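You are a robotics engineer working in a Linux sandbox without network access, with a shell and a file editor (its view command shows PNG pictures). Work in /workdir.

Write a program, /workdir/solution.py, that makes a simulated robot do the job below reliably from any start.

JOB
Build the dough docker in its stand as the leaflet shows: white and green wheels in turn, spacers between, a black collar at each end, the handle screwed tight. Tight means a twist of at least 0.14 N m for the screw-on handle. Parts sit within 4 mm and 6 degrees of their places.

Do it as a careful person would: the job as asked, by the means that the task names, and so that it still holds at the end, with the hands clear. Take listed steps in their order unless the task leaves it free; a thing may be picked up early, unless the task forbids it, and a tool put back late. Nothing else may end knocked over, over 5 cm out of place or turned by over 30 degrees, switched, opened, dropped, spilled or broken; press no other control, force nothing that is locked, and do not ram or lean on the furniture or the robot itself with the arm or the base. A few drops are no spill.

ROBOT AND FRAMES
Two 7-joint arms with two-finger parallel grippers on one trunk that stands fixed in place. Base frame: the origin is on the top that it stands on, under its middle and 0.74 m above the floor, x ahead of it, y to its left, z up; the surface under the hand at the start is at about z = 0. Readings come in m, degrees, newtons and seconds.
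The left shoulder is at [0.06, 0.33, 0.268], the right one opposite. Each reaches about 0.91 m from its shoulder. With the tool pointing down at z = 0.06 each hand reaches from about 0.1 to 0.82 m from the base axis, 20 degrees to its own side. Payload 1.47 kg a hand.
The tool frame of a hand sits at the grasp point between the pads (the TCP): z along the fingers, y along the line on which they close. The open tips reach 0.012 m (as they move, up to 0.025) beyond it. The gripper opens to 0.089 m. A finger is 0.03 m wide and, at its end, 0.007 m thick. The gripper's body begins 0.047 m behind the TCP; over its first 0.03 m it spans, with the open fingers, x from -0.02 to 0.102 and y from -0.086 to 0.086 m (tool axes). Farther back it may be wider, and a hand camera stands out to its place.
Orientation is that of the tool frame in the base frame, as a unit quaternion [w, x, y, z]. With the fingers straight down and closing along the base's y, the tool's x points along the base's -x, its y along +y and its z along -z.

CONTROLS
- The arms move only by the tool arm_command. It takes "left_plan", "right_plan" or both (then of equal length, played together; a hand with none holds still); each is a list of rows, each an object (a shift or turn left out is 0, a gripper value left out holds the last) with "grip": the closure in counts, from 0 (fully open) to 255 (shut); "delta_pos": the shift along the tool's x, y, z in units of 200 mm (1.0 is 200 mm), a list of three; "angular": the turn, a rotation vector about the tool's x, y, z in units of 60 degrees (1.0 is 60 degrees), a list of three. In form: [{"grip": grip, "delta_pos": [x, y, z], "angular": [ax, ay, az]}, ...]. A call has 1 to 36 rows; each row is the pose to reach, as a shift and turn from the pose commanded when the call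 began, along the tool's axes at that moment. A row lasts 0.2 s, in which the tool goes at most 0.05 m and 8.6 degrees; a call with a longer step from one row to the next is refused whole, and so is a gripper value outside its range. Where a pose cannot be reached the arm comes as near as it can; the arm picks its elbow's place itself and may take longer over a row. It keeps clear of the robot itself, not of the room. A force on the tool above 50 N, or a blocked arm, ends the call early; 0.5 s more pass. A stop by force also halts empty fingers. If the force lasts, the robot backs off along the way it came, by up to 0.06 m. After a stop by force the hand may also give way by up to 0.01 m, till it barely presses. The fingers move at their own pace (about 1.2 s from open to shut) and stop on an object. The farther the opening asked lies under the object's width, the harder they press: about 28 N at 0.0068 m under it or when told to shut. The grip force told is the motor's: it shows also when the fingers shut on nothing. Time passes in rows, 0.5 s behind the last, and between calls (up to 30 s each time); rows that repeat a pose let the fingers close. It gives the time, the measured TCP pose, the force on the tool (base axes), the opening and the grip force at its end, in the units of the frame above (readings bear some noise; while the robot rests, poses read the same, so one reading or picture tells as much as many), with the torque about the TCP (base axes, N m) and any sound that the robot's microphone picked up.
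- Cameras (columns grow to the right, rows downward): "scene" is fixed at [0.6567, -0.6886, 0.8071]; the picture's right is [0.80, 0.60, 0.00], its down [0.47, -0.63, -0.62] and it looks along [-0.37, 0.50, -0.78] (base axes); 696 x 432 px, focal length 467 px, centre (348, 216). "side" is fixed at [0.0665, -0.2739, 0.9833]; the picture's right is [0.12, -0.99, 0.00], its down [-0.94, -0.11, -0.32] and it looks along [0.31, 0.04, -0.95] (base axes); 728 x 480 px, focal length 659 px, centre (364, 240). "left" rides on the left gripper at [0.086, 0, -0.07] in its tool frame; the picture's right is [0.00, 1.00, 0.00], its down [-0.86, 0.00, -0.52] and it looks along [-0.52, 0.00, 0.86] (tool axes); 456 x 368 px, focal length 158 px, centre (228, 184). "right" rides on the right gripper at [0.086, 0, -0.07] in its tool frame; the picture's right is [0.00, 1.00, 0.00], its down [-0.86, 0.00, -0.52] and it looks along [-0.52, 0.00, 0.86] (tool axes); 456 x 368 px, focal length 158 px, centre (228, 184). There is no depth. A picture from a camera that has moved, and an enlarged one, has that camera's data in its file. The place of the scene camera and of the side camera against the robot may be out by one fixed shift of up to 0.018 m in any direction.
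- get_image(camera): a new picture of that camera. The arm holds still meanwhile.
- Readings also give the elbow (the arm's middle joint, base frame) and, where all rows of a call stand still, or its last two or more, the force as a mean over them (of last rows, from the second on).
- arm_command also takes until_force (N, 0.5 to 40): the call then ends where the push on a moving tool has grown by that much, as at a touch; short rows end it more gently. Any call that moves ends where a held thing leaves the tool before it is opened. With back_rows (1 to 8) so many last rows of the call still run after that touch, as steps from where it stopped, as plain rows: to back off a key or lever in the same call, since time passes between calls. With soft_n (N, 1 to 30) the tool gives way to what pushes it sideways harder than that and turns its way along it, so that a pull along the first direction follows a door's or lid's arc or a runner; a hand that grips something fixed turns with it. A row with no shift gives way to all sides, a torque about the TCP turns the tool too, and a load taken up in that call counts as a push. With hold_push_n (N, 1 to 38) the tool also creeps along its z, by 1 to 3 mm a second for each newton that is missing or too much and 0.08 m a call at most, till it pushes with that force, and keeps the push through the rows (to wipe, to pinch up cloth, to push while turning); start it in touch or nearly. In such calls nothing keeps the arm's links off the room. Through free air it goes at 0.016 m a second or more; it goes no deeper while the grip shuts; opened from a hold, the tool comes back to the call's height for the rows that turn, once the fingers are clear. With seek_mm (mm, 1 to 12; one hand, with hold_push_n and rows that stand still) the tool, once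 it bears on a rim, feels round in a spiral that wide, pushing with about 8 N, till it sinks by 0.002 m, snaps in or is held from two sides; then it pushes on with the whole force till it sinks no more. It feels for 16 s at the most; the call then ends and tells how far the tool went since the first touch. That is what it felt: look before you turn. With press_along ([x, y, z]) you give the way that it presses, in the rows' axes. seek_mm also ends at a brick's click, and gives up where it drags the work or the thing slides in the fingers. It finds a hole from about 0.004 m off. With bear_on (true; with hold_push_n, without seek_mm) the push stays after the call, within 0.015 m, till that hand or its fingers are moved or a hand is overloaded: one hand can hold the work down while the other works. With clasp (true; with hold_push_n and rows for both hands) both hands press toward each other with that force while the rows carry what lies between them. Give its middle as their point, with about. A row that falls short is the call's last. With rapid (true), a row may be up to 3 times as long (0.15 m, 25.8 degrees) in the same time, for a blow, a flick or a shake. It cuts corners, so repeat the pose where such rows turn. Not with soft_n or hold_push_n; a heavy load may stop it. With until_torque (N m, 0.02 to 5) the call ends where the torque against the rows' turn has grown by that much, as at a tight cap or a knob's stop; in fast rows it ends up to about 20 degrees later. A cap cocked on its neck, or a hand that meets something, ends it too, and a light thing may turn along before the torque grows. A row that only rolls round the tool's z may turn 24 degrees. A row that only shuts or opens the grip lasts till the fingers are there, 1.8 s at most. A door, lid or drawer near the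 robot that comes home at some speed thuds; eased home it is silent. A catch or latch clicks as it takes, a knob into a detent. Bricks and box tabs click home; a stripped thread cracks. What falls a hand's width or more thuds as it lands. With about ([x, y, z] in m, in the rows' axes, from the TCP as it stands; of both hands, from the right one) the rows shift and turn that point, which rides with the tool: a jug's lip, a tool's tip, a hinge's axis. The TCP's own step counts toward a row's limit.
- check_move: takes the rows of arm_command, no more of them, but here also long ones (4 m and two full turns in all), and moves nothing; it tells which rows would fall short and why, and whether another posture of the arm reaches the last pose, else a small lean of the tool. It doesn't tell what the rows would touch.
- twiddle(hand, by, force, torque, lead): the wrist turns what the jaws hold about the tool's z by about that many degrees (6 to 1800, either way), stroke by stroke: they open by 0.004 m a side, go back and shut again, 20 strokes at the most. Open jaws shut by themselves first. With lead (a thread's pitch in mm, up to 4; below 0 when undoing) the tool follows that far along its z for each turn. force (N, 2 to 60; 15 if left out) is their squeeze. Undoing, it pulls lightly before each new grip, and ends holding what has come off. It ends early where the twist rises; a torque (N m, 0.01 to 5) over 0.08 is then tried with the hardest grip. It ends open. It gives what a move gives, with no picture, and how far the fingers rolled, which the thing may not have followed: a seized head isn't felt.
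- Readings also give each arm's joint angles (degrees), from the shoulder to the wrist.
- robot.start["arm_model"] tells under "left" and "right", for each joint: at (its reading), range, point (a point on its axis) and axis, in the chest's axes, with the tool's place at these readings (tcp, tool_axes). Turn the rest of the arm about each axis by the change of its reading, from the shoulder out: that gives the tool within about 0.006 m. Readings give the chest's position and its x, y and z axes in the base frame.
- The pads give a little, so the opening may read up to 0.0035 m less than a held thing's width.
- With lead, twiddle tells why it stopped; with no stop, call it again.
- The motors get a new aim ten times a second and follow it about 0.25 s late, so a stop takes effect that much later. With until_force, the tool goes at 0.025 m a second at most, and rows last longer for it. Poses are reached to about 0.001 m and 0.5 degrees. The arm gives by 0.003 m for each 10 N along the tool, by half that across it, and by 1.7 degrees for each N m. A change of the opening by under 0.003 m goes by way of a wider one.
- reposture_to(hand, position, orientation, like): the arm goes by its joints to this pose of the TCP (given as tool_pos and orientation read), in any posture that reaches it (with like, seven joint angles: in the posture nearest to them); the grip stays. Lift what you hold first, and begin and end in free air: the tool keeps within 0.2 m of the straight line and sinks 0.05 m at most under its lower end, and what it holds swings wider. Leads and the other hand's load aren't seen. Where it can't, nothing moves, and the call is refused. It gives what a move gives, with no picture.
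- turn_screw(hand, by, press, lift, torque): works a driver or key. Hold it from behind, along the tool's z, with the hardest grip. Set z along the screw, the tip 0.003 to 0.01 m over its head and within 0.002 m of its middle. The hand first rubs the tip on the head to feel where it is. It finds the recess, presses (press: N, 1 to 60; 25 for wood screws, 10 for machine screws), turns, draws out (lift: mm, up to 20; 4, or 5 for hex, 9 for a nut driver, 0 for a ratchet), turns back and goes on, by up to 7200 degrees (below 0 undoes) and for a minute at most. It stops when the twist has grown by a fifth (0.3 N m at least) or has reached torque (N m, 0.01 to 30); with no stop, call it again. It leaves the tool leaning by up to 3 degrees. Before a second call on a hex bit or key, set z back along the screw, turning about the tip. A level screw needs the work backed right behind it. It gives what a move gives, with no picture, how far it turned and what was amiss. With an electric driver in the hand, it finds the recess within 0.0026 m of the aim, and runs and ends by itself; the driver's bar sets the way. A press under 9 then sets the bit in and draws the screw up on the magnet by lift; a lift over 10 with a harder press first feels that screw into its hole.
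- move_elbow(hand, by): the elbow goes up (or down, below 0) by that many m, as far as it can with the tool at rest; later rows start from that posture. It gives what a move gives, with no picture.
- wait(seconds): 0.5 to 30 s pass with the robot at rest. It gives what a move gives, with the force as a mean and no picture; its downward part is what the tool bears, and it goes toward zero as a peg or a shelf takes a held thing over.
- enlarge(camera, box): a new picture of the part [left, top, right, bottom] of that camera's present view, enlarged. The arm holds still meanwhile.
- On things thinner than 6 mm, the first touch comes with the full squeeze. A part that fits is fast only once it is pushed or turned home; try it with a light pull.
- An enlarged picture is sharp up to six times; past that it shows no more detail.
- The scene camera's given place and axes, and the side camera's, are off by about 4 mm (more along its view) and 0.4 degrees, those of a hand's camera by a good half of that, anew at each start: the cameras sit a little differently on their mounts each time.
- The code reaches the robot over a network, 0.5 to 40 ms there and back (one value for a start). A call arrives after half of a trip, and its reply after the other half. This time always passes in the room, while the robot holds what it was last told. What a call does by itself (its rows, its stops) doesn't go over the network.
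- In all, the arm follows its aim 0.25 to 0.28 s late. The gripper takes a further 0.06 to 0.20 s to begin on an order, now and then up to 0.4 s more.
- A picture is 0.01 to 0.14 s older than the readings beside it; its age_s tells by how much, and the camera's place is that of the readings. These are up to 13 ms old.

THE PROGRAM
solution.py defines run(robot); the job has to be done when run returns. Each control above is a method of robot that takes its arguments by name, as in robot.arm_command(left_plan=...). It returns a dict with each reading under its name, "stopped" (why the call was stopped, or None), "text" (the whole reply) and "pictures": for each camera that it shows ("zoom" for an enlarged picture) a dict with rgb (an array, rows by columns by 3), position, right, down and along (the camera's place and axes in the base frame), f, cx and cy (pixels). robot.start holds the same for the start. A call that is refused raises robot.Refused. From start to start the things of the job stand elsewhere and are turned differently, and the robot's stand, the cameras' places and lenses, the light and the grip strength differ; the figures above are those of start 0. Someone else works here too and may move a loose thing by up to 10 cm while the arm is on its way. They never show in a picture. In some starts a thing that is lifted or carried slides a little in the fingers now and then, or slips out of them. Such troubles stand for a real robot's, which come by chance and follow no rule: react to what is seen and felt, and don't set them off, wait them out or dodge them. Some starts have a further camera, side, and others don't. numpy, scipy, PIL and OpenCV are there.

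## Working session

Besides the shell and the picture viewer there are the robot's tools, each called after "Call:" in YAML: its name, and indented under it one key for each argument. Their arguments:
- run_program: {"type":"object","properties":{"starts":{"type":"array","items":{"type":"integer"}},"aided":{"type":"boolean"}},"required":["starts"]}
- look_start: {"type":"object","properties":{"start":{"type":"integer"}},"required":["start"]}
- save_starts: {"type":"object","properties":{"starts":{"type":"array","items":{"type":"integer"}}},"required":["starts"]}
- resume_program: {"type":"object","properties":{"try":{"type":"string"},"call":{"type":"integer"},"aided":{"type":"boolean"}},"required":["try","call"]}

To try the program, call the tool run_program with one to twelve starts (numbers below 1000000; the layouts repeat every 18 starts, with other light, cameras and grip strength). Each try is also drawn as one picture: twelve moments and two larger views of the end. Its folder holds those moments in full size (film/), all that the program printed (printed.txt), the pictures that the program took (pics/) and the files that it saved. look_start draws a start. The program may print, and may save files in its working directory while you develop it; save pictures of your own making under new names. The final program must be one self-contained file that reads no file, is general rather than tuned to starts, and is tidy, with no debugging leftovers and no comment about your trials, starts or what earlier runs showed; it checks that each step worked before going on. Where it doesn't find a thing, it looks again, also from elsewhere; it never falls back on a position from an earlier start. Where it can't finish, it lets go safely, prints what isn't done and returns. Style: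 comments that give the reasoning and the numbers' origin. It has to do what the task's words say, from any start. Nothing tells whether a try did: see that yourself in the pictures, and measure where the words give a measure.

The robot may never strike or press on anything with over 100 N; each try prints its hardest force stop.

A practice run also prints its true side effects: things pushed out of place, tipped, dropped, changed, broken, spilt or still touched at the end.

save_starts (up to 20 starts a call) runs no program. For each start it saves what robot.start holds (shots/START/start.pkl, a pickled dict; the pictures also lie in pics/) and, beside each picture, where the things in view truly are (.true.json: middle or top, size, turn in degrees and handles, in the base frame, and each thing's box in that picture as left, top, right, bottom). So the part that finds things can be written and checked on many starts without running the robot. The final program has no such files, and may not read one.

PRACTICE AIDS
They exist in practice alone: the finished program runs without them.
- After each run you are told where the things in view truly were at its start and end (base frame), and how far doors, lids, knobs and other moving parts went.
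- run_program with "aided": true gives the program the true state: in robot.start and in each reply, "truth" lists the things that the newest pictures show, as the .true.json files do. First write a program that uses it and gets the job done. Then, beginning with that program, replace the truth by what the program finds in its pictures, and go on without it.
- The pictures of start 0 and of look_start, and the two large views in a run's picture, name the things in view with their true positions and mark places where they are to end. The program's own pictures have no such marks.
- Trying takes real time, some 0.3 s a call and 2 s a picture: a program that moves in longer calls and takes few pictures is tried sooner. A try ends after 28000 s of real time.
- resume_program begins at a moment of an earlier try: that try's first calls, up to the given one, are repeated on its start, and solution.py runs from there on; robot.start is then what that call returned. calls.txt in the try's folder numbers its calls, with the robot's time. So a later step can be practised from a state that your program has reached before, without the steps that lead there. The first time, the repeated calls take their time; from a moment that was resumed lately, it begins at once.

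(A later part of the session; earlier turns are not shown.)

```bash
cd /workdir; cat src/e_bench.py src/f_job.py src/z_dev.py
```

```text
# ---------------------------------------------------------------- what stands where, and how to get at it

SEAT_Z, TIP_Z = 0.080, 0.239             # the axle's shoulder for the first collar; its end
HOVER_Z = 0.32                           # TCP height for travel: a held handle clears the axle by 0.025 m
LEANS = (0, 10, -10, -20, -30)          # toward the camera only a little: it would see the part edge on


class Part:
    """A loose part: the middle of its top face and, if known, the bearing of a pin or a flat."""

    def __init__(self, kind, top, score=1.0, spin=None):
        self.kind, self.top, self.score, self.spin = kind, top, score, spin
        if kind == "handle":
            self.width, self.height, self.pitch = 2 * HANDLE_HALF, HANDLE_LENGTH, 90.0
        else:
            outer, _, self.height, pins = RINGS[kind]
            self.width, self.pitch = 2 * outer, 360.0 / pins if pins else None

    @property
    def opening(self):
        return self.width + 0.018

    def yaws(self):
        """Tool yaws that put each pad on a flat of the handle or on two pins of a wheel."""
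        if self.pitch is None or self.spin is None:
            return np.arange(0, 360, 15.0)
        return self.spin + np.arange(0, 360, self.pitch) + (0 if self.kind == "handle" else 90 + self.pitch / 2)

    def grasp(self, axes):
        """The TCP for a grip. The tips end 2.5 mm under a ring on its peg, or 2 mm over what it lies on."""
        if self.kind == "handle":
            return self.top - (0, 0, 0.02)
        bottom = self.top[2] - self.height
        lowest = bottom - 0.0025 if abs(bottom - PEG_Z) < 0.003 else bottom + 0.002
        lowest += 0.012 * abs(axes[2, 0])                       # a leaning finger's corner hangs lower
        past = (self.top[2] - self.height / 2 - lowest) / -axes[2, 2]
        return self.top - (0, 0, self.height / 2) - axes[:, 2] * (finger_length(self.width) - past)


def hand_balls(opening):
    """The hand as balls (x, y, z, radius) in tool axes, after the data sheet and the scene pictures."""
    balls = [(0.086, 0, -0.07, 0.021), (0.06, 0, -0.105, 0.012), (-0.058, 0, -0.10, 0.032),
             (0, 0, -0.07, 0.024), (0, 0, -0.11, 0.045), (0, 0, -0.16, 0.048), (0, 0, -0.21, 0.05)]
    for side in (-1, 1):
        y = side * opening / 2
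        balls += [(x, y + side * 0.004, finger_length(opening) - 0.004, 0.005) for x in (-0.011, 0, 0.011)]
        balls += [(0, y + side * 0.008, -0.005, 0.015), (0, y + side * 0.02, -0.04, 0.02),
                  (0, side * 0.045, -0.075, 0.026)]
    return np.array(balls)


class Bench:
    """The stand, the leaflet and the loose parts as last seen, and the clearance of poses among them."""

    def __init__(self, arms):
        self.arms = arms
        self.stand = self.back = self.leaflet = None            # back: from the stand toward the leaflet
        self.stack_z = SEAT_Z
        self.parts = []

    def posts(self, spare):
        """Upright obstacles as rows of (x, y, radius, top, the gap wanted)."""
        posts = [(0, 0, 0.05, 0.06, 0.008)] + [(x, 0, 0.027, 0.11, 0.008) for x in (-0.06, 0, 0.05)]   # trunk
        posts += [(*arm.shoulder, 0.06, 0.33, 0.015) for arm in self.arms]
        if self.stand is not None:
            posts += [(*self.stand, radius, top, 0.02) for radius, top in
                      ((0.005, TIP_Z), (0.028, self.stack_z), (0.035, 0.045))]
        posts += [(*part.top[:2], 0.016 if part.kind == "handle" else part.width / 2, part.top[2],
                   0.02 if part.kind == "handle" else 0.008) for part in self.parts if part is not spare]
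        return np.array(posts)

    def clearance(self, arm, tcps, axes, opening, spare=None):
        """For each pose the least gap, as a share of the gap wanted and at most 1; -1 if out of reach."""
        tcps, axes = np.array(tcps), np.array(axes)
        _, joints, reached = arm.postures(tcps, axes)
        hand = hand_balls(opening)
        wrist, elbow = joints[:, 4:5], joints[:, 3:4]
        forearm = wrist + np.array([0, 0.25, 0.5, 1])[:, None] * (elbow - wrist)
        middles = np.concatenate([tcps[:, None] + hand[:, :3] @ axes.transpose(0, 2, 1), forearm], 1)
        radii = np.r_[hand[:, 3], 0.052, 0.055, 0.055, 0.075]
        x, y, radius, top, wanted = self.posts(spare).T
        aside = np.maximum(np.hypot(middles[..., :1] - x, middles[..., 1:2] - y) - radius, 0)
        gaps = [((np.hypot(aside, np.maximum(middles[..., 2:] - top, 0)) - radii[:, None]) / wanted).min(2)]
        mast = np.linalg.norm(np.cross(middles - (0, 0, 0.1), unit([-0.26, 0, 1])), axis=-1)   # it leans back
        gaps.append((mast - 0.018 - radii) / 0.03)
        if self.leaflet is not None:                             # it leans 30 degrees, up to a wall 0.15 m behind
            ahead = self.leaflet - (middles[..., :2] - self.stand) @ self.back
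            gaps.append((np.minimum(0.866 * ahead + 0.5 * middles[..., 2], ahead + 0.15) - radii) / 0.025)
        return np.where(reached, np.clip(np.min(gaps, (0, 2)), -1, 1), -1)

    def rank(self, arm, poses, opening, spare=None):
        """Poses (TCP, axes) that the arm can come down to from above, as (merit, TCP, axes), the best first."""
        tcps, axes = np.array([p for p, _ in poses]), np.array([a for _, a in poses])
        above = np.array([at(p, max(p[2], HOVER_Z)) for p in tcps])
        clear = np.minimum(self.clearance(arm, tcps, axes, opening, spare),
                           self.clearance(arm, above, axes, opening, spare))
        angles, joints, _ = arm.postures(above, axes)
        lean = np.degrees(np.arccos(np.clip(-axes[:, 2, 2], -1, 1)))
        elbow_out = np.linalg.norm(joints[:, 3, :2] - arm.shoulder, axis=1) * (angles[:, 1] < 0)
        merit = (clear - lean / 100 - (angles[:, 6] / 150) ** 2 * 0.2
                 - np.maximum(elbow_out - 0.19, 0) * 5)          # a wall may stand 0.25 m behind the shoulder
        return [(merit[i], tcps[i], axes[i]) for i in np.argsort(-merit) if clear[i] > 0.1]

    def grips(self, arm, part):
        leans = LEANS[:1] if part.kind == "handle" else LEANS
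        frames = [tool_axes(yaw, lean) for yaw in part.yaws() for lean in leans]
        return self.rank(arm, [(part.grasp(axes), axes) for axes in frames], part.opening, part)


# ---------------------------------------------------------------- the job

ORDER = ["collar", "white"] + ["spacer", "green", "spacer", "white"] * 3 + ["collar"]       # from the leaflet
PITCH = 0.00125                          # of an 8 mm thread
TIGHT = 0.14


def upright_frame(arm):
    """Level axes whose y runs along the line on which the fingers close."""
    return Rotation.from_euler("z", arm.yaw, degrees=True).as_matrix()


def measure(pic, part, frame, reach, depth=0.0, tilt=0.0):
    """Fit a part's outline near its supposed place: (top, spin, axis, agreement)."""
    yaw = bearing(frame[:, 0])
    options = {"frame": frame, "tilt": tilt}
    if part.kind == "handle":
        facing = bearing((pic["position"] - part.top) @ frame)
        known = part.spin is not None
        top, spin, axis, score = fit(pic, part.top, ferrule_outline(), handle_outline(),
                                     facing + (wrap(part.spin - yaw - facing, 90) if known else 0),
                                     reach, depth, 4 if known else 44, **options)
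        return top, spin + yaw, axis, score
    outline = ring_outline(part.kind)
    top, spin, axis, score = fit(pic, part.top, outline, reach=reach, depth=depth, **options)
    if part.pitch:
        top, spin, axis, score = fit(pic, top, outline, pin_outline(part.kind), 0.0, 0.001, min(depth, 0.003),
                                     part.pitch / 2, **options)
    return top, spin + yaw, axis, score


class Job:
    def __init__(self, robot):
        self.robot = robot
        readings = dict(robot.start)
        self.arms = [Arm(robot, name, readings) for name in ("left", "right")]
        self.bench = Bench(self.arms)
        self.boards = []
        self.working = None
        self.fitted = 0

    # ------------------------------------------------------------ getting about and looking

    def park(self, arm):
        """Fold an arm up high over its own foot, on the side where it stood at the start."""
        arm.rise(HOVER_Z)
        arm.fly(at(arm.shoulder + 0.2 * heading(arm.home), 0.52), tool_axes(arm.home + 180))

    def use(self, arm):
        if arm is not self.working:
            self.park(*(other for other in self.arms if other is not arm))
            self.working = arm
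        arm.rise(HOVER_Z)
        if arm.tip is None and self.bench.stand is not None:
            self.calibrate(arm)

    def hover(self, arm, xy, z, yaws):
        """Go over a point, or as near to that as the arm comes freely."""
        places = [xy] + [xy + far * heading(a) for far in (0.07, 0.14) for a in range(0, 360, 45)]
        ranked = self.bench.rank(arm, [(at(p, z), tool_axes(yaw)) for p in places for yaw in yaws], 0.089)
        if not ranked:
            raise Trouble("there is no place to look from")
        arm.rise(HOVER_Z)
        arm.fly(*max(ranked, key=lambda r: r[0] - 3 * np.linalg.norm(r[1][:2] - xy))[1:])

    def take_stock(self, arm, middle, half):
        """Look at a square of the bench and put what is there in place of what was thought to be."""
        bench = self.bench
        pic = arm.look(at(middle, 0.03), 1.3 * half + 0.02)
        found = [Part("handle", top, score) for top, score in spot_handles(pic, middle, half, PEG_Z)]
        for kind, (_, _, thick, _) in RINGS.items():
            found += [Part(kind, top, score) for top, score in spot_rings(pic, kind, middle, half, PEG_Z + thick)]

        def hidden(part):
            sights = np.linspace(part.top, pic["position"], 80)
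            behind = (np.linalg.norm(sights[:, :2] - bench.stand, axis=1) < 0.035) & (sights[:, 2] < bench.stack_z + 0.02)
            return behind.any()

        def plausible(part):
            offset = part.top[:2] - bench.stand
            return (part.score > 0.5 and not hidden(part) and np.linalg.norm(part.top[:2]) > 0.07
                    and (bench.leaflet is None or offset @ bench.back < bench.leaflet))

        kept = [part for part in bench.parts if hidden(part) or np.abs(part.top[:2] - middle[:2]).max() > half - 0.015]
        fresh = [part for part in found if plausible(part)]
        bench.parts = fresh + [old for old in kept if not any(
            new.kind == old.kind and np.linalg.norm(new.top - old.top) < 0.025 for new in fresh)]
        return pic

    def survey(self):
        """Find the boards in the first pictures, then the stand between them and the leaflet behind."""
        bench = self.bench
        self.boards = find_boards(self.robot.start["pictures"].values())
        if len(self.boards) < 2:
            raise Trouble("the two boards of parts were not found")
        middle = np.mean(self.boards, 0)
        self.arms.sort(key=lambda arm: arm.radius(middle))
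        arm = self.arms[0]
        back = heading(bearing(self.boards[0] - self.boards[1]) + 90)
        back *= np.sign(back @ (middle - arm.shoulder))
        self.use(arm)
        for aside in (0, -40, 40):
            self.hover(arm, middle + 0.05 * back, 0.42, [bearing(-back) + aside])
            pic = arm.look(at(middle, 0), 0.42)
            arm.cast = pic["cast"] = colour_cast(pic)
            stand = spot_stand(pic, middle, 0.15)
            if stand is not None:
                bench.stand = stand[0]
                bench.back = max(map(heading, stand[1] + 90 * np.arange(4)), key=lambda way: way @ back)
                bench.leaflet = spot_leaflet(pic, bench.stand, bench.back)
                if bench.leaflet is not None:
                    break
        if bench.stand is None:
            raise Trouble("the stand was not found")
        self.calibrate(arm)
        for board in self.boards:
            self.hover(arm, board, HOVER_Z, np.arange(0, 360, 30))
            self.take_stock(arm, board, 0.17)

    def calibrate(self, arm):
        """See the axle's tip from several sides: that gives its place and the camera's true one on the hand."""
        bench, views = self.bench, []
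        guess = at(bench.stand, TIP_Z)

        def misses(x):
            return np.concatenate([np.cross(at(x, TIP_Z) - camera - axes @ x[2:], way) for camera, axes, way in views])

        for roll in (100, 260, 180, 60, 300):
            axes = tool_axes(arm.azimuth(guess) + roll)
            tcps = [guess - axes @ (x, 0, 0.038) for x in (-0.02, 0.035)]
            tcps = [tcp for _, tcp, _ in bench.rank(arm, [(tcp, axes) for tcp in tcps], 0.089)]
            if not tcps:
                continue
            arm.fly(at(tcps[0], HOVER_Z), axes)
            for tcp in tcps:
                arm.line(tcp, axes)
                pic = arm.look(guess - (0, 0, 0.008), 0.035)
                point, _, _, score = fit(pic, guess, tip_outline(), reach=0.012)
                if score > 0.2:
                    views.append((pic["position"], arm.axes, unit(point - pic["position"])))
            arm.rise(HOVER_Z)
            if len(views) >= 4:
                x = least_squares(lambda x: np.r_[misses(x), 0.02 * x[2:]] / 0.0003, np.r_[guess[:2], 0, 0, 0],
                                  loss="cauchy", x_scale=0.001).x
                if (np.linalg.norm(misses(x).reshape(-1, 3), axis=1) < 0.0005).sum() >= 4:
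                    arm.tip, arm.camera_shift = at(x, TIP_Z), x[2:]
                    bench.stand = x[:2]
                    return
        raise Trouble("the axle's tip could not be measured")

    # ------------------------------------------------------------ picking a part up

    def choose(self, kind):
        """A clearly seen part first, and of those the nearest to the axle, while the stack is still low."""
        for sweep in range(3):
            parts = [part for part in self.bench.parts if part.kind == kind]
            if parts:
                return min(parts, key=lambda p: np.linalg.norm(p.top[:2] - self.bench.stand) + max(0.8 - p.score, 0))
            for board in self.boards:
                self.hover(self.working, board, HOVER_Z, np.arange(0, 360, 30))
                self.take_stock(self.working, board, 0.2)
        raise Trouble(f"no {kind} was found")

    def plan(self, part):
        """(arm, TCP, axes) of the best grip; changing arms or turning the hand round costs a little."""
        options = []
        for arm in self.arms:
            axle = at(self.bench.stand, HOVER_Z)
            if arm is self.arms[0] or arm.postures([axle], [tool_axes(arm.azimuth(axle) + 180)])[2][0]:
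                for merit, tcp, axes in self.bench.grips(arm, part):
                    turn = Rotation.from_matrix(arm.axes.T @ axes).magnitude()
                    options.append((merit - 0.45 * (arm is not self.arms[0]) - 0.03 * turn, arm, tcp, axes))
        if not options:
            raise Trouble(f"the {part.kind} lies where no hand gets at it")
        return max(options, key=lambda option: option[0])[1:]

    def pick(self, kind):
        """Pick up a part of a kind. Gives the arm and the part, whose top is then in tool axes."""
        bench = self.bench
        part = self.choose(kind)
        arm, tcp, axes = self.plan(part)
        self.use(arm)
        arm.fly(at(tcp, HOVER_Z), axes)
        arm.open_to(part.opening)
        pic = self.take_stock(arm, part.top, 0.13)
        near = [p for p in bench.parts if p.kind == kind and np.linalg.norm(p.top - part.top) < 0.025]
        if not near:
            raise Trouble(f"the {kind} is no longer where it was")
        part = max(near, key=lambda p: p.score)
        part.top, part.spin, _, score = measure(pic, part, np.eye(3), 0.01)
        other, tcp, axes = self.plan(part)
        if other is not arm:
            raise Trouble(f"the {kind} needs the other hand")
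        if Rotation.from_matrix(arm.axes.T @ axes).magnitude() > np.radians(20):
            arm.fly(at(tcp, HOVER_Z), axes)
        if not arm.can_reach(tcp, axes):
            raise Trouble(f"the {kind} is out of reach")
        lean = np.degrees(np.arcsin(-axes[2, 0]))
        above = UP * (0.05 if kind == "handle" else 0.035)
        if not (arm.line(at(tcp, 0.135), axes) and arm.line(tcp + above, axes, until_force=8)):
            raise Trouble(f"the hand met something on its way down to the {kind}")
        pic = arm.look(part.top - (0, 0, 0.4 * part.height), 0.03 + 0.5 * max(part.width, part.height))
        part.top, part.spin, _, score = measure(pic, part, np.eye(3), 0.006, depth=0.006)
        if score < 0.3:
            raise Trouble(f"the {kind} is no longer where it was")
        yaw = min(part.yaws(), key=lambda y: abs(wrap(y - arm.yaw))) if part.pitch else arm.yaw
        axes = tool_axes(yaw, lean)
        tcp = part.grasp(axes)
        arm.settle(tcp + above, axes, 0.0008)
        if not arm.line(tcp, axes, until_force=8):
            raise Trouble(f"a finger met something beside the {kind}")
        arm.command([{"grip": 255}])
        bench.parts.remove(part)
        part.top = arm.axes.T @ (part.top - arm.pos)
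        self.check_hold(arm, part)
        arm.line(arm.pos + 0.025 * UP, pace=0.0125)
        arm.rise(HOVER_Z)
        self.check_hold(arm, part)
        return arm, part

    def check_hold(self, arm, part):
        """The pads give by up to 3.5 mm, and two pins a side make a wheel 1.5 mm narrower."""
        if not -0.005 < arm.read("opening") - part.width < 0.003:
            raise Trouble(f"the {part.kind} is not in the hand")

    # ------------------------------------------------------------ putting it on the axle

    def carry_to_axle(self, arm, part):
        """Bring a held part over the tip and see how it sits in the hand. Gives axes that hold it straight."""
        bench = self.bench
        lean = np.degrees(np.arcsin(-arm.axes[2, 0]))
        in_line = bearing(bench.back) + 90                       # the leaflet has a pin of each wheel this way
        if part.kind == "handle":
            yaws = [arm.azimuth(arm.tip) + 180]
        else:
            yaws = Part(part.kind, None, spin=in_line).yaws()
        over = arm.tip + (0, 0, part.height + 0.01)
        frames = [tool_axes(yaw, lean) for yaw in yaws]
        ranked = bench.rank(arm, [(over - axes @ part.top, axes) for axes in frames], part.width)
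        if not ranked:
            raise Trouble("the axle is out of reach")
        _, tcp, axes = ranked[0]
        arm.fly(at(tcp, HOVER_Z), axes)
        self.check_hold(arm, part)
        seen = Part(part.kind, arm.pos + arm.axes @ part.top, spin=arm.yaw)
        pic = arm.look(seen.top - (0, 0, 0.5 * part.height), 0.02 + 0.5 * max(part.width, part.height))
        top, spin, axis, score = measure(pic, seen, upright_frame(arm), 0.008, depth=0.012, tilt=8)
        if score < 0.25:
            raise Trouble(f"the {part.kind} was not seen in the hand")
        part.top = arm.axes.T @ (top - arm.pos)
        tilt = np.degrees(np.arcsin(axis[:2] @ heading(arm.yaw)))
        lean = np.degrees(np.arcsin(-arm.axes[2, 0])) + (tilt if abs(tilt) > 2 else 0)
        turn = wrap(in_line - spin, part.pitch) if part.kind in ("white", "green") else 0
        return tool_axes(arm.yaw + turn, lean)

    def thread(self, arm, part):
        """Lead a ring down the axle as far as the palm or the stack allows, and let it slide home."""
        bench = self.bench
        axes = self.carry_to_axle(arm, part)
        start = arm.tip + (0, 0, part.height + 0.005) - axes @ part.top
        arm.line(start + 0.004 * UP, axes)
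        arm.settle(start, axes)
        hang = max(finger_length(part.width) * -axes[2, 2] + 0.015 * abs(axes[2, 0]), start[2] - TIP_Z - 0.005)
        palm = TIP_Z - (0.042 + (arm.tip - start)[:2] @ axes[:2, 2]) / -axes[2, 2]     # the palm is 0.047 back
        arm.line(at(start, max(bench.stack_z + hang + 0.002, palm)), axes, until_force=8)
        self.check_hold(arm, part)
        if (arm.pos + arm.axes @ part.top)[2] > TIP_Z - 0.003:
            raise Trouble(f"the {part.kind} did not go on the axle")
        arm.open_to(part.opening)
        z = self.top_ring(arm, part)
        arm.rise(HOVER_Z)
        if abs(z - bench.stack_z - part.height) > 0.0035:
            print("ring height off", z)
        bench.stack_z += part.height

    def top_ring(self, arm, part):
        """The height at which a ring of this kind shows best on the axle."""
        seat = self.bench.stack_z + part.height
        pic = arm.look(at(arm.tip, seat), 0.05)
        top, _, _, score = fit(pic, at(arm.tip, seat), ring_outline(part.kind, threaded=True), reach=0.004)
        view = top - pic["position"]
        return seat + (arm.tip - top)[:2] @ view[:2] / (view[:2] @ view[:2]) * view[2]

    def screw_on(self, arm, part):
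        axes = self.carry_to_axle(arm, part)
        start = arm.tip + (0, 0, part.height + 0.004) - axes @ part.top
        arm.settle(start, axes)
        arm.line(start - 0.014 * UP, axes, pace=0.002, until_force=4)

    def build(self):
        self.survey()
        for kind in ORDER:
            self.thread(*self.pick(kind))
            self.fitted += 1
        self.screw_on(*self.pick("handle"))


def run(robot):
    Job(robot).build()


# ---- development only
import time, pickle, copy
np.set_printoptions(precision=4, suppress=True, linewidth=200)
_calls = [0]
_fit = fit
def fit(pic, point, *a, **k):
    t0 = time.time(); r = _fit(pic, point, *a, **k)
    print('   fit', r[0], 'd', ((r[0] - point) * 1000).round(1), 'spin %.1f' % r[1], 'tilt %.1f' % np.degrees(np.arccos(min(1, r[2][2]))), 'score %.2f' % r[3], '%.1fs' % (time.time() - t0))
    return r
class _Robot:
    def __init__(s, r): s.r = r; s.start = r.start; s.Refused = r.Refused
    def __getattr__(s, n):
        def call(**k):
            try: r = getattr(s.r, n)(**k)
            except s.Refused as e: print('REFUSED', n, e); raise
            _calls[0] += 1
            h = k.get('hand') or k.get('camera') or ('left' if 'left_plan' in k else 'right')
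            ex = [l for l in r['text'].split('\n') if not l.startswith(('t:', 'left_', 'right_', 'chest', 'left joints allow', 'right joints allow'))]
            if n in ('enlarge', 'get_image'): print(_calls[0], n, h)
            elif n == 'check_move': print(_calls[0], n, r['text'][:200])
            else: print(_calls[0], n[:9], h[0], r['t'], r[h + '_tool_pos'], 'F', r[h + '_contact_force'], 'T', r[h + '_torque'][2], 'w', r[h + '_opening'], r[h + '_joint angles'] if n[0] == 'r' else '', ex or '')
            return r
        return call
def _dump(job):
    d = {k: v for k, v in vars(job).items() if k not in ('robot', 'arms', 'bench', 'working', 'held')}
    return dict(job=d, working=job.working.name, arms=[{k: v for k, v in vars(a).items() if k not in ('robot', 'readings', 'reply')} for a in job.arms],
                bench={k: v for k, v in vars(job.bench).items() if k not in ('arms', 'parts')}, parts=[vars(p) for p in job.bench.parts])
def _load(robot, st):
    def new(cls, d, **k):
        o = cls.__new__(cls); o.__dict__.update(d, **k); return o
    rd = dict(robot.start)
    arms = [new(Arm, a, robot=robot, readings=rd, reply={}) for a in st['arms']]
    bench = new(Bench, st['bench'], arms=arms, parts=[new(Part, p) for p in st['parts']])
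    return new(Job, st['job'], robot=robot, arms=arms, bench=bench, held=None, working=[a for a in arms if a.name == st['working']][0])
def _wrap(cls, name):
    f = getattr(cls, name)
    def g(self, *a, **k):
        print('>>', name, *[getattr(x, 'kind', getattr(x, 'name', x)) for x in a if not isinstance(x, np.ndarray) or x.size < 4])
        if name == 'pick':
            pickle.dump(_dump(self), open('state_%d.pkl' % _calls[0], 'wb'))
        try: r = f(self, *a, **k)
        except Trouble as e: print('!! TROUBLE', name, e); raise
        if name == 'calibrate': print('   tip', a[0].tip, 'shift', a[0].camera_shift * 1000)
        if name == 'take_stock': print('   stock', ' '.join('%s%.2f' % (p.kind[0], p.score) for p in self.bench.parts))
        if name == 'survey': print('   stand', self.bench.stand, self.bench.back, self.bench.leaflet)
        if name == 'top_ring': print('   ring top', r, 'expected', self.bench.stack_z + a[1].height)
        if name == 'plan': print('   plan', r[0].name, r[1], 'roll %.0f' % ((bearing(r[2][:, 1]) - 90 - r[0].azimuth(r[1])) % 360), 'lean %.0f' % np.degrees(np.arcsin(-r[2][2, 0])))
        return r
    setattr(cls, name, g)
for _n in ('survey', 'calibrate', 'take_stock', 'pick', 'plan', 'carry_to_axle', 'thread', 'top_ring', 'screw_on', 'park'):
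    if hasattr(Job, _n): _wrap(Job, _n)
_run = run
def run(robot):
    _run(_Robot(robot))
```

```bash
cd /workdir; ls runs/014_start0 runs/014_start0/pics | head -80; cut -c1-260 runs/014_start0/printed.txt
```

```text
runs/014_start0:
calls.txt
film
film.png
pics
printed.txt
solution.py
state_20.pkl
state_45.pkl
state_70.pkl

runs/014_start0/pics:
000_left.json
000_left.png
000_right.json
000_right.png
000_scene.json
000_scene.png
000_side.json
000_side.png
005_zoom.json
005_zoom.png
008_zoom.json
008_zoom.png
010_zoom.json
010_zoom.png
016_zoom.json
016_zoom.png
018_zoom.json
018_zoom.png
021_zoom.json
021_zoom.png
024_zoom.json
024_zoom.png
027_zoom.json
027_zoom.png
033_zoom.json
033_zoom.png
042_zoom.json
042_zoom.png
053_zoom.json
053_zoom.png
057_zoom.json
057_zoom.png
062_zoom.json
062_zoom.png
072_zoom.json
072_zoom.png
082_zoom.json
082_zoom.png
089_zoom.json
089_zoom.png
091_zoom.json
091_zoom.png
096_zoom.json
096_zoom.png
098_zoom.json
098_zoom.png
103_zoom.json
103_zoom.png
>> survey
>> park left
1 reposture l 3.2 [0.1717, 0.1635, 0.5198] F [-0.2, -0.1, -0.7] T 0.03 w 0.0886 [54.1, -37.7, 0.9, 98.5, 0.5, 119.1, -1.1] 
2 arm_comma r 4.0 [0.316, -0.4629, 0.3215] F [-0.2, -0.3, -0.5] T 0.0 w 0.0891  
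3 reposture r 8.0 [0.4053, -0.1775, 0.4198] F [1.3, 0.1, -0.1] T -0.02 w 0.0891 [22.3, -16.8, 1.3, 102.5, 0.3, 94.2, -25.4] 
4 enlarge right
>> calibrate right
5 reposture r 10.9 [0.3503, -0.2424, 0.3196] F [-0.1, 0.1, -0.3] T 0.03 w 0.0891 [15.2, -34.4, 1.2, 132.7, 0.7, 81.8, 75.6] 
6 arm_comma r 11.8 [0.3521, -0.2415, 0.278] F [0.4, -0.8, -0.5] T 0.0 w 0.0891  
7 enlarge right
   fit [ 0.3373 -0.2267  0.239 ] d [-3.2 -1.7  0. ] spin 0.0 tilt 0.0 score 0.45 0.1s
8 arm_comma r 12.9 [0.3215, -0.1964, 0.2751] F [-0.1, 0.3, -0.9] T -0.02 w 0.0891  
9 enlarge right
   fit [ 0.3385 -0.2281  0.239 ] d [-2.  -3.1  0. ] spin 0.0 tilt 0.0 score 0.47 0.1s
10 arm_comma r 14.1 [0.3219, -0.1983, 0.3206] F [-0.6, 0.6, 0.2] T 0.0 w 0.0891  
11 reposture r 17.9 [0.3368, -0.2052, 0.3197] F [-0.2, 0.2, -0.1] T 0.01 w 0.0891 [25.0, -34.5, -0.5, 132.8, -0.3, 81.7, -76.1] 
12 arm_comma r 18.8 [0.3366, -0.2056, 0.276] F [0.4, -0.1, -0.6] T -0.01 w 0.0891  
13 enlarge right
   fit [ 0.3419 -0.2252  0.239 ] d [ 1.4 -0.2  0. ] spin 0.0 tilt 0.0 score 0.52 0.1s
14 arm_comma r 19.9 [0.3486, -0.259, 0.276] F [0.2, -0.4, -1.0] T 0.0 w 0.0891  
15 enlarge right
   fit [ 0.3413 -0.2233  0.239 ] d [0.8 1.7 0. ] spin 0.0 tilt 0.0 score 0.44 0.1s
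16 arm_comma r 21.1 [0.3468, -0.26, 0.3213] F [-0.9, 0.4, -0.6] T -0.03 w 0.0891  
   tip [ 0.3395 -0.2255  0.239 ] shift [-3.4481 -2.2462  3.6704]
17 reposture r 23.6 [0.5102, -0.3348, 0.3201] F [-0.4, 0.1, -0.7] T 0.04 w 0.0891 [2.2, -5.7, -2.6, 108.1, -0.3, 77.7, -0.2] 
>> take_stock right [ 0.51  -0.335] 0.17
18 enlarge right
   stock h0.90 h0.52 c0.94 s1.00 s0.99 s0.98 s0.57 g1.00 g1.00 g1.00
19 reposture r 26.0 [0.2342, -0.095, 0.3198] F [0.2, 0.8, 0.1] T -0.01 w 0.0891 [52.5, -36.7, 0.8, 134.2, 0.3, 82.6, -7.2] 
>> take_stock right [ 0.235 -0.095] 0.17
20 enlarge right
   stock c0.99 s1.00 s0.99 s0.98 w0.99 w0.99 w0.99 w0.97 h0.90 h0.52 c0.94 s1.00 s0.99 s0.98 s0.57 g1.00 g1.00 g1.00
   stand [ 0.3395 -0.2255] [0.7314 0.682 ] 0.2160000000000001
>> pick collar
>> plan collar
   plan right [ 0.115  -0.054   0.0413] roll 101 lean 0
21 reposture r 29.0 [0.1147, -0.054, 0.3202] F [-0.6, -0.3, 0.1] T 0.02 w 0.0891 [75.1, -39.0, 2.8, 135.5, 1.4, 83.5, 76.9] 
22 arm_comma r 30.4 [0.1148, -0.054, 0.3201] F [-0.1, -0.2, -0.1] T -0.03 w 0.0473  
>> take_stock right [ 0.115 -0.054  0.03 ] 0.13
23 enlarge right
   stock h0.58 h0.53 c0.95 s1.00 s1.00 w1.00 s0.98 w0.99 w0.99 w0.97 h0.90 h0.52 c0.94 s1.00 s0.99 s0.98 s0.57 g1.00 g1.00 g1.00
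   fit [ 0.1139 -0.0548  0.03  ] d [-1.1  0.2  0. ] spin 0.0 tilt 0.0 score 0.72 0.1s
>> plan collar
   plan right [ 0.1139 -0.0548  0.0413] roll 191 lean 0
24 reposture r 33.5 [0.1138, -0.0546, 0.3196] F [0.3, -0.2, -0.1] T 0.01 w 0.0473 [77.0, -39.3, 1.4, 135.8, 0.8, 83.4, -12.2] 
25 check_move every row is in reach
26 arm_comma r 35.0 [0.1144, -0.0566, 0.1364] F [0.8, 0.6, -0.1] T 0.0 w 0.0473  
27 arm_comma r 38.0 [0.1134, -0.0542, 0.0745] F [0.0, -0.2, 0.1] T 0.01 w 0.0473  
28 enlarge right
   fit [ 0.1137 -0.0544  0.0307] d [-0.1  0.4  0.7] spin 0.0 tilt 0.0 score 0.65 0.1s
29 arm_comma r 38.9 [0.1138, -0.0545, 0.077] F [-0.5, 0.6, -0.1] T -0.03 w 0.0473  
30 arm_comma r 40.9 [0.1145, -0.0541, 0.0426] F [0.9, -0.7, -0.1] T -0.02 w 0.0473  
31 arm_comma r 42.2 [0.1145, -0.054, 0.0427] F [0.4, 0.5, 0.4] T 0.03 w 0.0295  
32 arm_comma r 43.4 [0.113, -0.0547, 0.0681] F [1.0, 0.0, 0.3] T -0.01 w 0.0295  
33 arm_comma r 45.3 [0.1143, -0.0526, 0.3207] F [0.4, 0.5, -0.5] T -0.01 w 0.0295  
>> thread right collar
>> carry_to_axle right collar
34 reposture r 47.2 [0.3404, -0.2267, 0.3202] F [0.4, 0.1, 1.1] T 0.01 w 0.0295 [19.7, -35.2, 0.4, 133.1, 0.2, 82.4, 5.1] 
35 enlarge right
   fit [ 0.3393 -0.2264  0.3076] d [-0.4 -0.4 -0.6] spin 0.0 tilt 1.2 score 0.57 0.5s
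36 arm_comma r 48.7 [0.3399, -0.2254, 0.27] F [0.1, 0.2, -0.3] T 0.0 w 0.0295  
37 arm_comma r 49.5 [0.3414, -0.2256, 0.2669] F [0.0, 0.4, 0.0] T 0.01 w 0.0295  
38 arm_comma r 50.2 [0.3405, -0.2263, 0.267] F [-0.1, -0.9, 0.5] T 0.04 w 0.0295  
39 arm_comma r 51.0 [0.3407, -0.2263, 0.2659] F [-0.7, -0.2, 0.2] T -0.02 w 0.0295  
40 arm_comma r 51.7 [0.3407, -0.2247, 0.2668] F [-0.4, 0.2, 0.0] T 0.0 w 0.0295  
41 arm_comma r 52.5 [0.3405, -0.2263, 0.2669] F [0.8, 0.1, 0.0] T -0.03 w 0.0295  
42 arm_comma r 55.8 [0.3408, -0.2256, 0.1954] F [0.4, 0.2, 0.6] T -0.02 w 0.0295  
43 arm_comma r 57.0 [0.3408, -0.2256, 0.1953] F [-0.8, 0.5, -0.3] T 0.04 w 0.047  ['heard: thud']
>> top_ring right collar
44 enlarge right
   fit [ 0.3394 -0.225   0.09  ] d [-0.1  0.4  0. ] spin 0.0 tilt 0.0 score 0.56 0.1s
   ring top 0.08995611674638508 expected 0.09
45 arm_comma r 58.5 [0.3395, -0.2259, 0.3224] F [-0.2, -0.6, 0.4] T 0.01 w 0.047  
>> pick white
>> plan white
   plan right [ 0.2556 -0.1453  0.0403] roll 152 lean 10
46 reposture r 59.7 [0.255, -0.1448, 0.3197] F [-0.2, 0.0, -0.8] T 0.01 w 0.047 [39.4, -33.4, 0.4, 130.7, 4.0, 91.7, 24.7] 
47 arm_comma r 61.1 [0.2556, -0.1459, 0.3195] F [0.7, 0.3, 0.4] T 0.01 w 0.0723  
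>> take_stock right [ 0.253 -0.146  0.03 ] 0.13
48 enlarge right
   stock s0.99 s0.99 s0.98 w1.00 w1.00 w1.00 w1.00 h0.90 h0.52 c0.94 s1.00 s0.99 s0.98 s0.57 g1.00 g1.00 g1.00
   fit [ 0.2528 -0.1456  0.03  ] d [-0.2  0.4  0. ] spin 0.0 tilt 0.0 score 0.38 0.0s
   fit [ 0.253  -0.1454  0.03  ] d [0.2 0.2 0. ] spin -13.4 tilt 0.0 score 0.52 0.0s
>> plan white
   plan right [ 0.253  -0.1454  0.0385] roll 134 lean 0
49 check_move every row is in reach
50 arm_comma r 63.2 [0.2547, -0.1462, 0.1347] F [-0.4, 0.1, 0.6] T 0.0 w 0.0723  
51 arm_comma r 66.2 [0.2512, -0.1441, 0.0738] F [0.1, 0.5, 0.0] T 0.0 w 0.0723  
52 enlarge right
   fit [ 0.253  -0.1454  0.0312] d [0.  0.  1.2] spin 0.0 tilt 0.0 score 0.44 0.1s
   fit [ 0.2528 -0.1455  0.0307] d [-0.2 -0.1 -0.5] spin -13.0 tilt 0.0 score 0.51 0.2s
53 arm_comma r 67.3 [0.2533, -0.1447, 0.0739] F [-0.1, -0.3, 0.0] T -0.01 w 0.0723  
54 arm_comma r 68.0 [0.2529, -0.1461, 0.0752] F [0.5, 0.0, 0.6] T 0.05 w 0.0723  
55 arm_comma r 70.0 [0.2519, -0.1459, 0.038] F [0.5, 0.2, 0.1] T 0.02 w 0.0723  
56 arm_comma r 71.9 [0.2517, -0.145, 0.0381] F [-0.9, 0.3, 0.3] T -0.01 w 0.0547  
57 arm_comma r 72.9 [0.2512, -0.1456, 0.0628] F [-0.3, -0.2, 0.0] T 0.02 w 0.0547  
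58 arm_comma r 74.8 [0.2534, -0.1464, 0.3201] F [-0.5, 0.5, -0.5] T -0.01 w 0.0547  
>> thread right white
>> carry_to_axle right white
59 reposture r 76.6 [0.3384, -0.2258, 0.3198] F [-0.2, 0.3, -0.1] T -0.05 w 0.0547 [20.2, -35.9, 0.3, 133.7, 0.1, 82.1, -11.3] 
60 enlarge right
   fit [ 0.3378 -0.2254  0.3104] d [-1.8  0.2 -2. ] spin 0.0 tilt 2.8 score 0.48 0.4s
   fit [ 0.3383 -0.2252  0.3108] d [0.4 0.2 0.4] spin -11.0 tilt 2.0 score 0.42 0.4s
61 arm_comma r 78.3 [0.3406, -0.2241, 0.2689] F [-0.9, 0.1, -1.3] T -0.02 w 0.0547  
62 arm_comma r 79.0 [0.3393, -0.2278, 0.2632] F [-0.3, 0.1, -0.4] T -0.01 w 0.0547  
63 arm_comma r 79.8 [0.339, -0.226, 0.2614] F [0.3, -0.7, -0.2] T 0.01 w 0.0547  
64 arm_comma r 80.5 [0.3392, -0.2263, 0.2627] F [0.2, -1.0, -0.2] T 0.01 w 0.0547  
65 arm_comma r 81.3 [0.3402, -0.2253, 0.2638] F [-0.2, 0.5, 0.1] T 0.04 w 0.0547  
66 arm_comma r 82.0 [0.3388, -0.2264, 0.2618] F [-0.2, 0.4, -0.8] T -0.01 w 0.0547  
67 arm_comma r 85.2 [0.3401, -0.2258, 0.1967] F [-0.3, -0.3, 0.5] T -0.03 w 0.0547  
68 arm_comma r 86.3 [0.3401, -0.2258, 0.1966] F [0.3, -0.1, -0.5] T -0.01 w 0.0727  
>> top_ring right white
69 enlarge right
   fit [ 0.3398 -0.2257  0.1   ] d [ 0.3 -0.3  0. ] spin 0.0 tilt 0.0 score 0.33 0.1s
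   ring top 0.0998476720352763 expected 0.09999999999999999
70 arm_comma r 87.8 [0.3407, -0.2261, 0.3202] F [0.2, -0.1, -0.1] T 0.03 w 0.0727  
>> pick spacer
>> plan spacer
   plan left [ 0.206  -0.203   0.0419] roll 195 lean 0
>> park right
71 reposture r 89.6 [0.2372, -0.4227, 0.5199] F [0.8, -0.6, 0.2] T 0.02 w 0.0727 [-26.3, -37.6, -0.5, 98.4, -0.4, 119.2, 0.3] 
>> calibrate left
72 reposture l 91.9 [0.3231, -0.2375, 0.3195] F [-0.5, -0.9, 0.0] T 0.0 w 0.0886 [65.2, 35.1, -0.1, 53.0, 0.0, 92.3, -78.2] 
73 arm_comma l 92.9 [0.3247, -0.238, 0.279] F [0.1, -0.3, 0.9] T 0.0 w 0.0886  
74 enlarge left
   fit [ 0.3382 -0.2264  0.239 ] d [-1.3 -0.9  0. ] spin 0.0 tilt 0.0 score 0.49 0.1s
75 arm_comma l 94.0 [0.3664, -0.2056, 0.276] F [-0.1, 0.0, 0.2] T 0.02 w 0.0886  
76 enlarge left
   fit [ 0.3398 -0.2254  0.239 ] d [0.4 0.1 0. ] spin 0.0 tilt 0.0 score 0.52 0.1s
77 arm_comma l 95.0 [0.3674, -0.2052, 0.3204] F [0.9, -0.1, 0.1] T -0.01 w 0.0886  
78 reposture l 99.0 [0.3585, -0.22, 0.32] F [-0.6, -0.5, -0.1] T -0.01 w 0.0886 [62.9, 34.6, -2.6, 53.8, 1.6, 91.6, 77.7] 
79 arm_comma l 100.0 [0.3569, -0.2186, 0.2766] F [-0.2, -0.4, -0.1] T -0.01 w 0.0886  
80 enlarge left
   fit [ 0.34   -0.2247  0.239 ] d [0.5 0.8 0. ] spin 0.0 tilt 0.0 score 0.61 0.1s
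81 arm_comma l 101.1 [0.3087, -0.2349, 0.2754] F [-0.8, -0.5, -0.5] T 0.02 w 0.0886  
82 enlarge left
   fit [ 0.3386 -0.2254  0.239 ] d [-0.9  0.1  0. ] spin 0.0 tilt 0.0 score 0.68 0.1s
83 arm_comma l 102.2 [0.3082, -0.2359, 0.3206] F [-0.4, 0.1, -0.4] T -0.01 w 0.0886  
   tip [ 0.3391 -0.2254  0.239 ] shift [ 2.4464  0.2975 -3.8111]
84 reposture l 104.3 [0.2055, -0.2028, 0.3198] F [-0.8, -0.4, -1.0] T -0.02 w 0.0886 [72.3, 14.8, 2.8, 83.3, -0.7, 81.7, 15.3] 
85 arm_comma l 105.8 [0.2055, -0.203, 0.3201] F [-0.1, 0.1, 0.2] T -0.01 w 0.0395  
>> take_stock left [ 0.206 -0.203  0.029] 0.13
86 enlarge left
   stock h0.51 s1.00 s1.00 s1.00 w1.00 w0.97 w1.00 h0.90 h0.52 c0.94 s1.00 s0.99 s0.98 s0.57 g1.00 g1.00 g1.00
   fit [ 0.2027 -0.2047  0.029 ] d [ 0.7 -0.7  0. ] spin 0.0 tilt 0.0 score 0.65 0.1s
>> plan spacer
!! TROUBLE plan the spacer lies where no hand gets at it
!! TROUBLE pick the spacer lies where no hand gets at it
Traceback (most recent call last):
  File "solution.py", line 985, in run
    _run(_Robot(robot))
    ~~~~^^^^^^^^^^^^^^^
  File "solution.py", line 929, in run
    Job(robot).build()
    ~~~~~~~~~~~~~~~~^^
  File "solution.py", line 923, in build
    self.thread(*self.pick(kind))
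                 ~~~~~~~~~^^^^^^
  File "solution.py", line 972, in g
    try: r = f(self, *a, **k)
             ~^^^^^^^^^^^^^^^
  File "solution.py", line 821, in pick
    other, tcp, axes = self.plan(part)
                       ~~~~~~~~~^^^^^^
  File "solution.py", line 972, in g
    try: r = f(self, *a, **k)
             ~^^^^^^^^^^^^^^^
  File "solution.py", line 804, in plan
    raise Trouble(f"the {part.kind} lies where no hand gets at it")
<run_path>.Trouble: the spacer lies where no hand gets at it
```

```bash
cd /workdir; cat tmp/util.py tmp/t5.py tmp/mont.py; nproc; free -g
```

```text
import sys,json,pickle,glob; sys.path.insert(0,'/workdir/src')
import numpy as np
from PIL import Image
np.set_printoptions(precision=4,suppress=True,linewidth=200)
def load(path):
    path=path.replace('.png','').replace('.json','')
    c={k:(np.array(v) if isinstance(v,list) else v) for k,v in json.load(open(path+'.json')).items()}
    c['rgb']=np.array(Image.open(path+'.png').convert('RGB')); return c
def mont(ims,n,out='/workdir/tmp/a.png'):
    ims=[np.clip(i,0,255).astype(np.uint8) for i in ims]; ims=[np.dstack([i]*3) if i.ndim==2 else i for i in ims]
    H=max(i.shape[0] for i in ims);W=max(i.shape[1] for i in ims); M=np.zeros((H*((len(ims)+n-1)//n),W*n,3),np.uint8)
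    for k,i in enumerate(ims): M[k//n*H:k//n*H+i.shape[0],k%n*W:k%n*W+i.shape[1]]=i
    Image.fromarray(M).save(out)
from util import *
exec(''.join(open(f'/workdir/src/{n}.py').read() for n in('a_base','c_find','d_fit')))
import time
def draw(pic,point,outline,spun=None,spin=0,axis=UP,frame=np.eye(3)):
    y=frame[:,1]; A=np.array([np.cross(y,axis),y,axis]).T
    S=turned(outline,bearing((pic['position']-point)@frame))
    if spun is not None: S=np.concatenate([S,turned(spun,spin)])
    uv=project(pic,S@A.T+point); im=cv2.resize(pic['rgb'],None,fx=1.3,fy=1.3)
    for a,b in uv: 
        m=((a+b)/2+.5)*1.3-.5; im[int(round(m[1]))%im.shape[0],int(round(m[0]))%im.shape[1]]=(255,0,255);cv2.circle(im,tuple(np.round(m*8).astype(int)),8,(255,0,255),-1,shift=3)
    return im
def tool(pic):
    y=pic['right']; x=-0.856*pic['down']-0.517*pic['along']; z=np.cross(x,y); A=np.array([x,y,z]).T
    return pic['position']-A@[.086,0,-.07],A
if __name__=='__main__':
  ims=[]
  for k in (4,6,8,11):
    p=load(f'../runs/005_start0/pics/{k:03d}_zoom'); t0=time.time()
    r=fit(p,np.array([.342,-.229,.239]),tip_outline(),reach=.012); print(r,time.time()-t0); ims.append(draw(p,r[0],tip_outline()))
  for kind,k0,P in (('collar',5,(0.545,-0.443)),('white',23,(0.253,-0.146)),('spacer',41,(0.494,-0.416)),('green',59,(0.524,-0.349))):
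    pins=RINGS[kind][3]; O=ring_outline(kind); S=pin_outline(kind) if pins else None
    for dk in (0,3,7,10):
        p=load(f'../runs/006_start0/pics/{k0+dk:03d}_zoom'); t0=time.time(); T,A=tool(p)
        if dk==0:
            r=fit(p,at(P,.03),O,reach=.01,depth=.006); F=np.eye(3)
            if pins: r=fit(p,r[0],O,S,reach=.001,depth=.003,turn=180/pins)
            print(kind,(r[0]-at(P,.03))*1000,r[1:],time.time()-t0)
        else:
            F=A*[1,-1,-1]; O=ring_outline(kind,dk==10)
            r=fit(p,T+A@[0,0,.012],O,reach=.008,depth=.012,tilt=8,frame=F)
            if pins: r=fit(p,r[0],O,S,reach=.001,depth=.003,turn=180/pins,tilt=8,frame=F)
            print('   ',(r[0]-T)@A*1000,r[1],r[2]@F,r[3],time.time()-t0)
        ims.append(draw(p,r[0],O,S,r[1],r[2],F))
  mont(ims,4)
import sys,numpy as np
from PIL import Image, ImageDraw
out=sys.argv[1]; n=int(sys.argv[2]); fs=sys.argv[3:]
ims=[Image.open(f).convert('RGB') for f in fs]
W=max(i.width for i in ims);H=max(i.height for i in ims)
M=Image.new('RGB',(W*n,H*((len(ims)+n-1)//n)))
for k,i in enumerate(ims):
    ImageDraw.Draw(i).text((2,2),fs[k].split('/')[-1],fill=(255,0,0))
    M.paste(i,(k%n*W,k//n*H))
M.save(out)
2
               total        used        free      shared  buff/cache   available
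Mem:               3           0           3           0           0           3
Swap:              0           0           0
```

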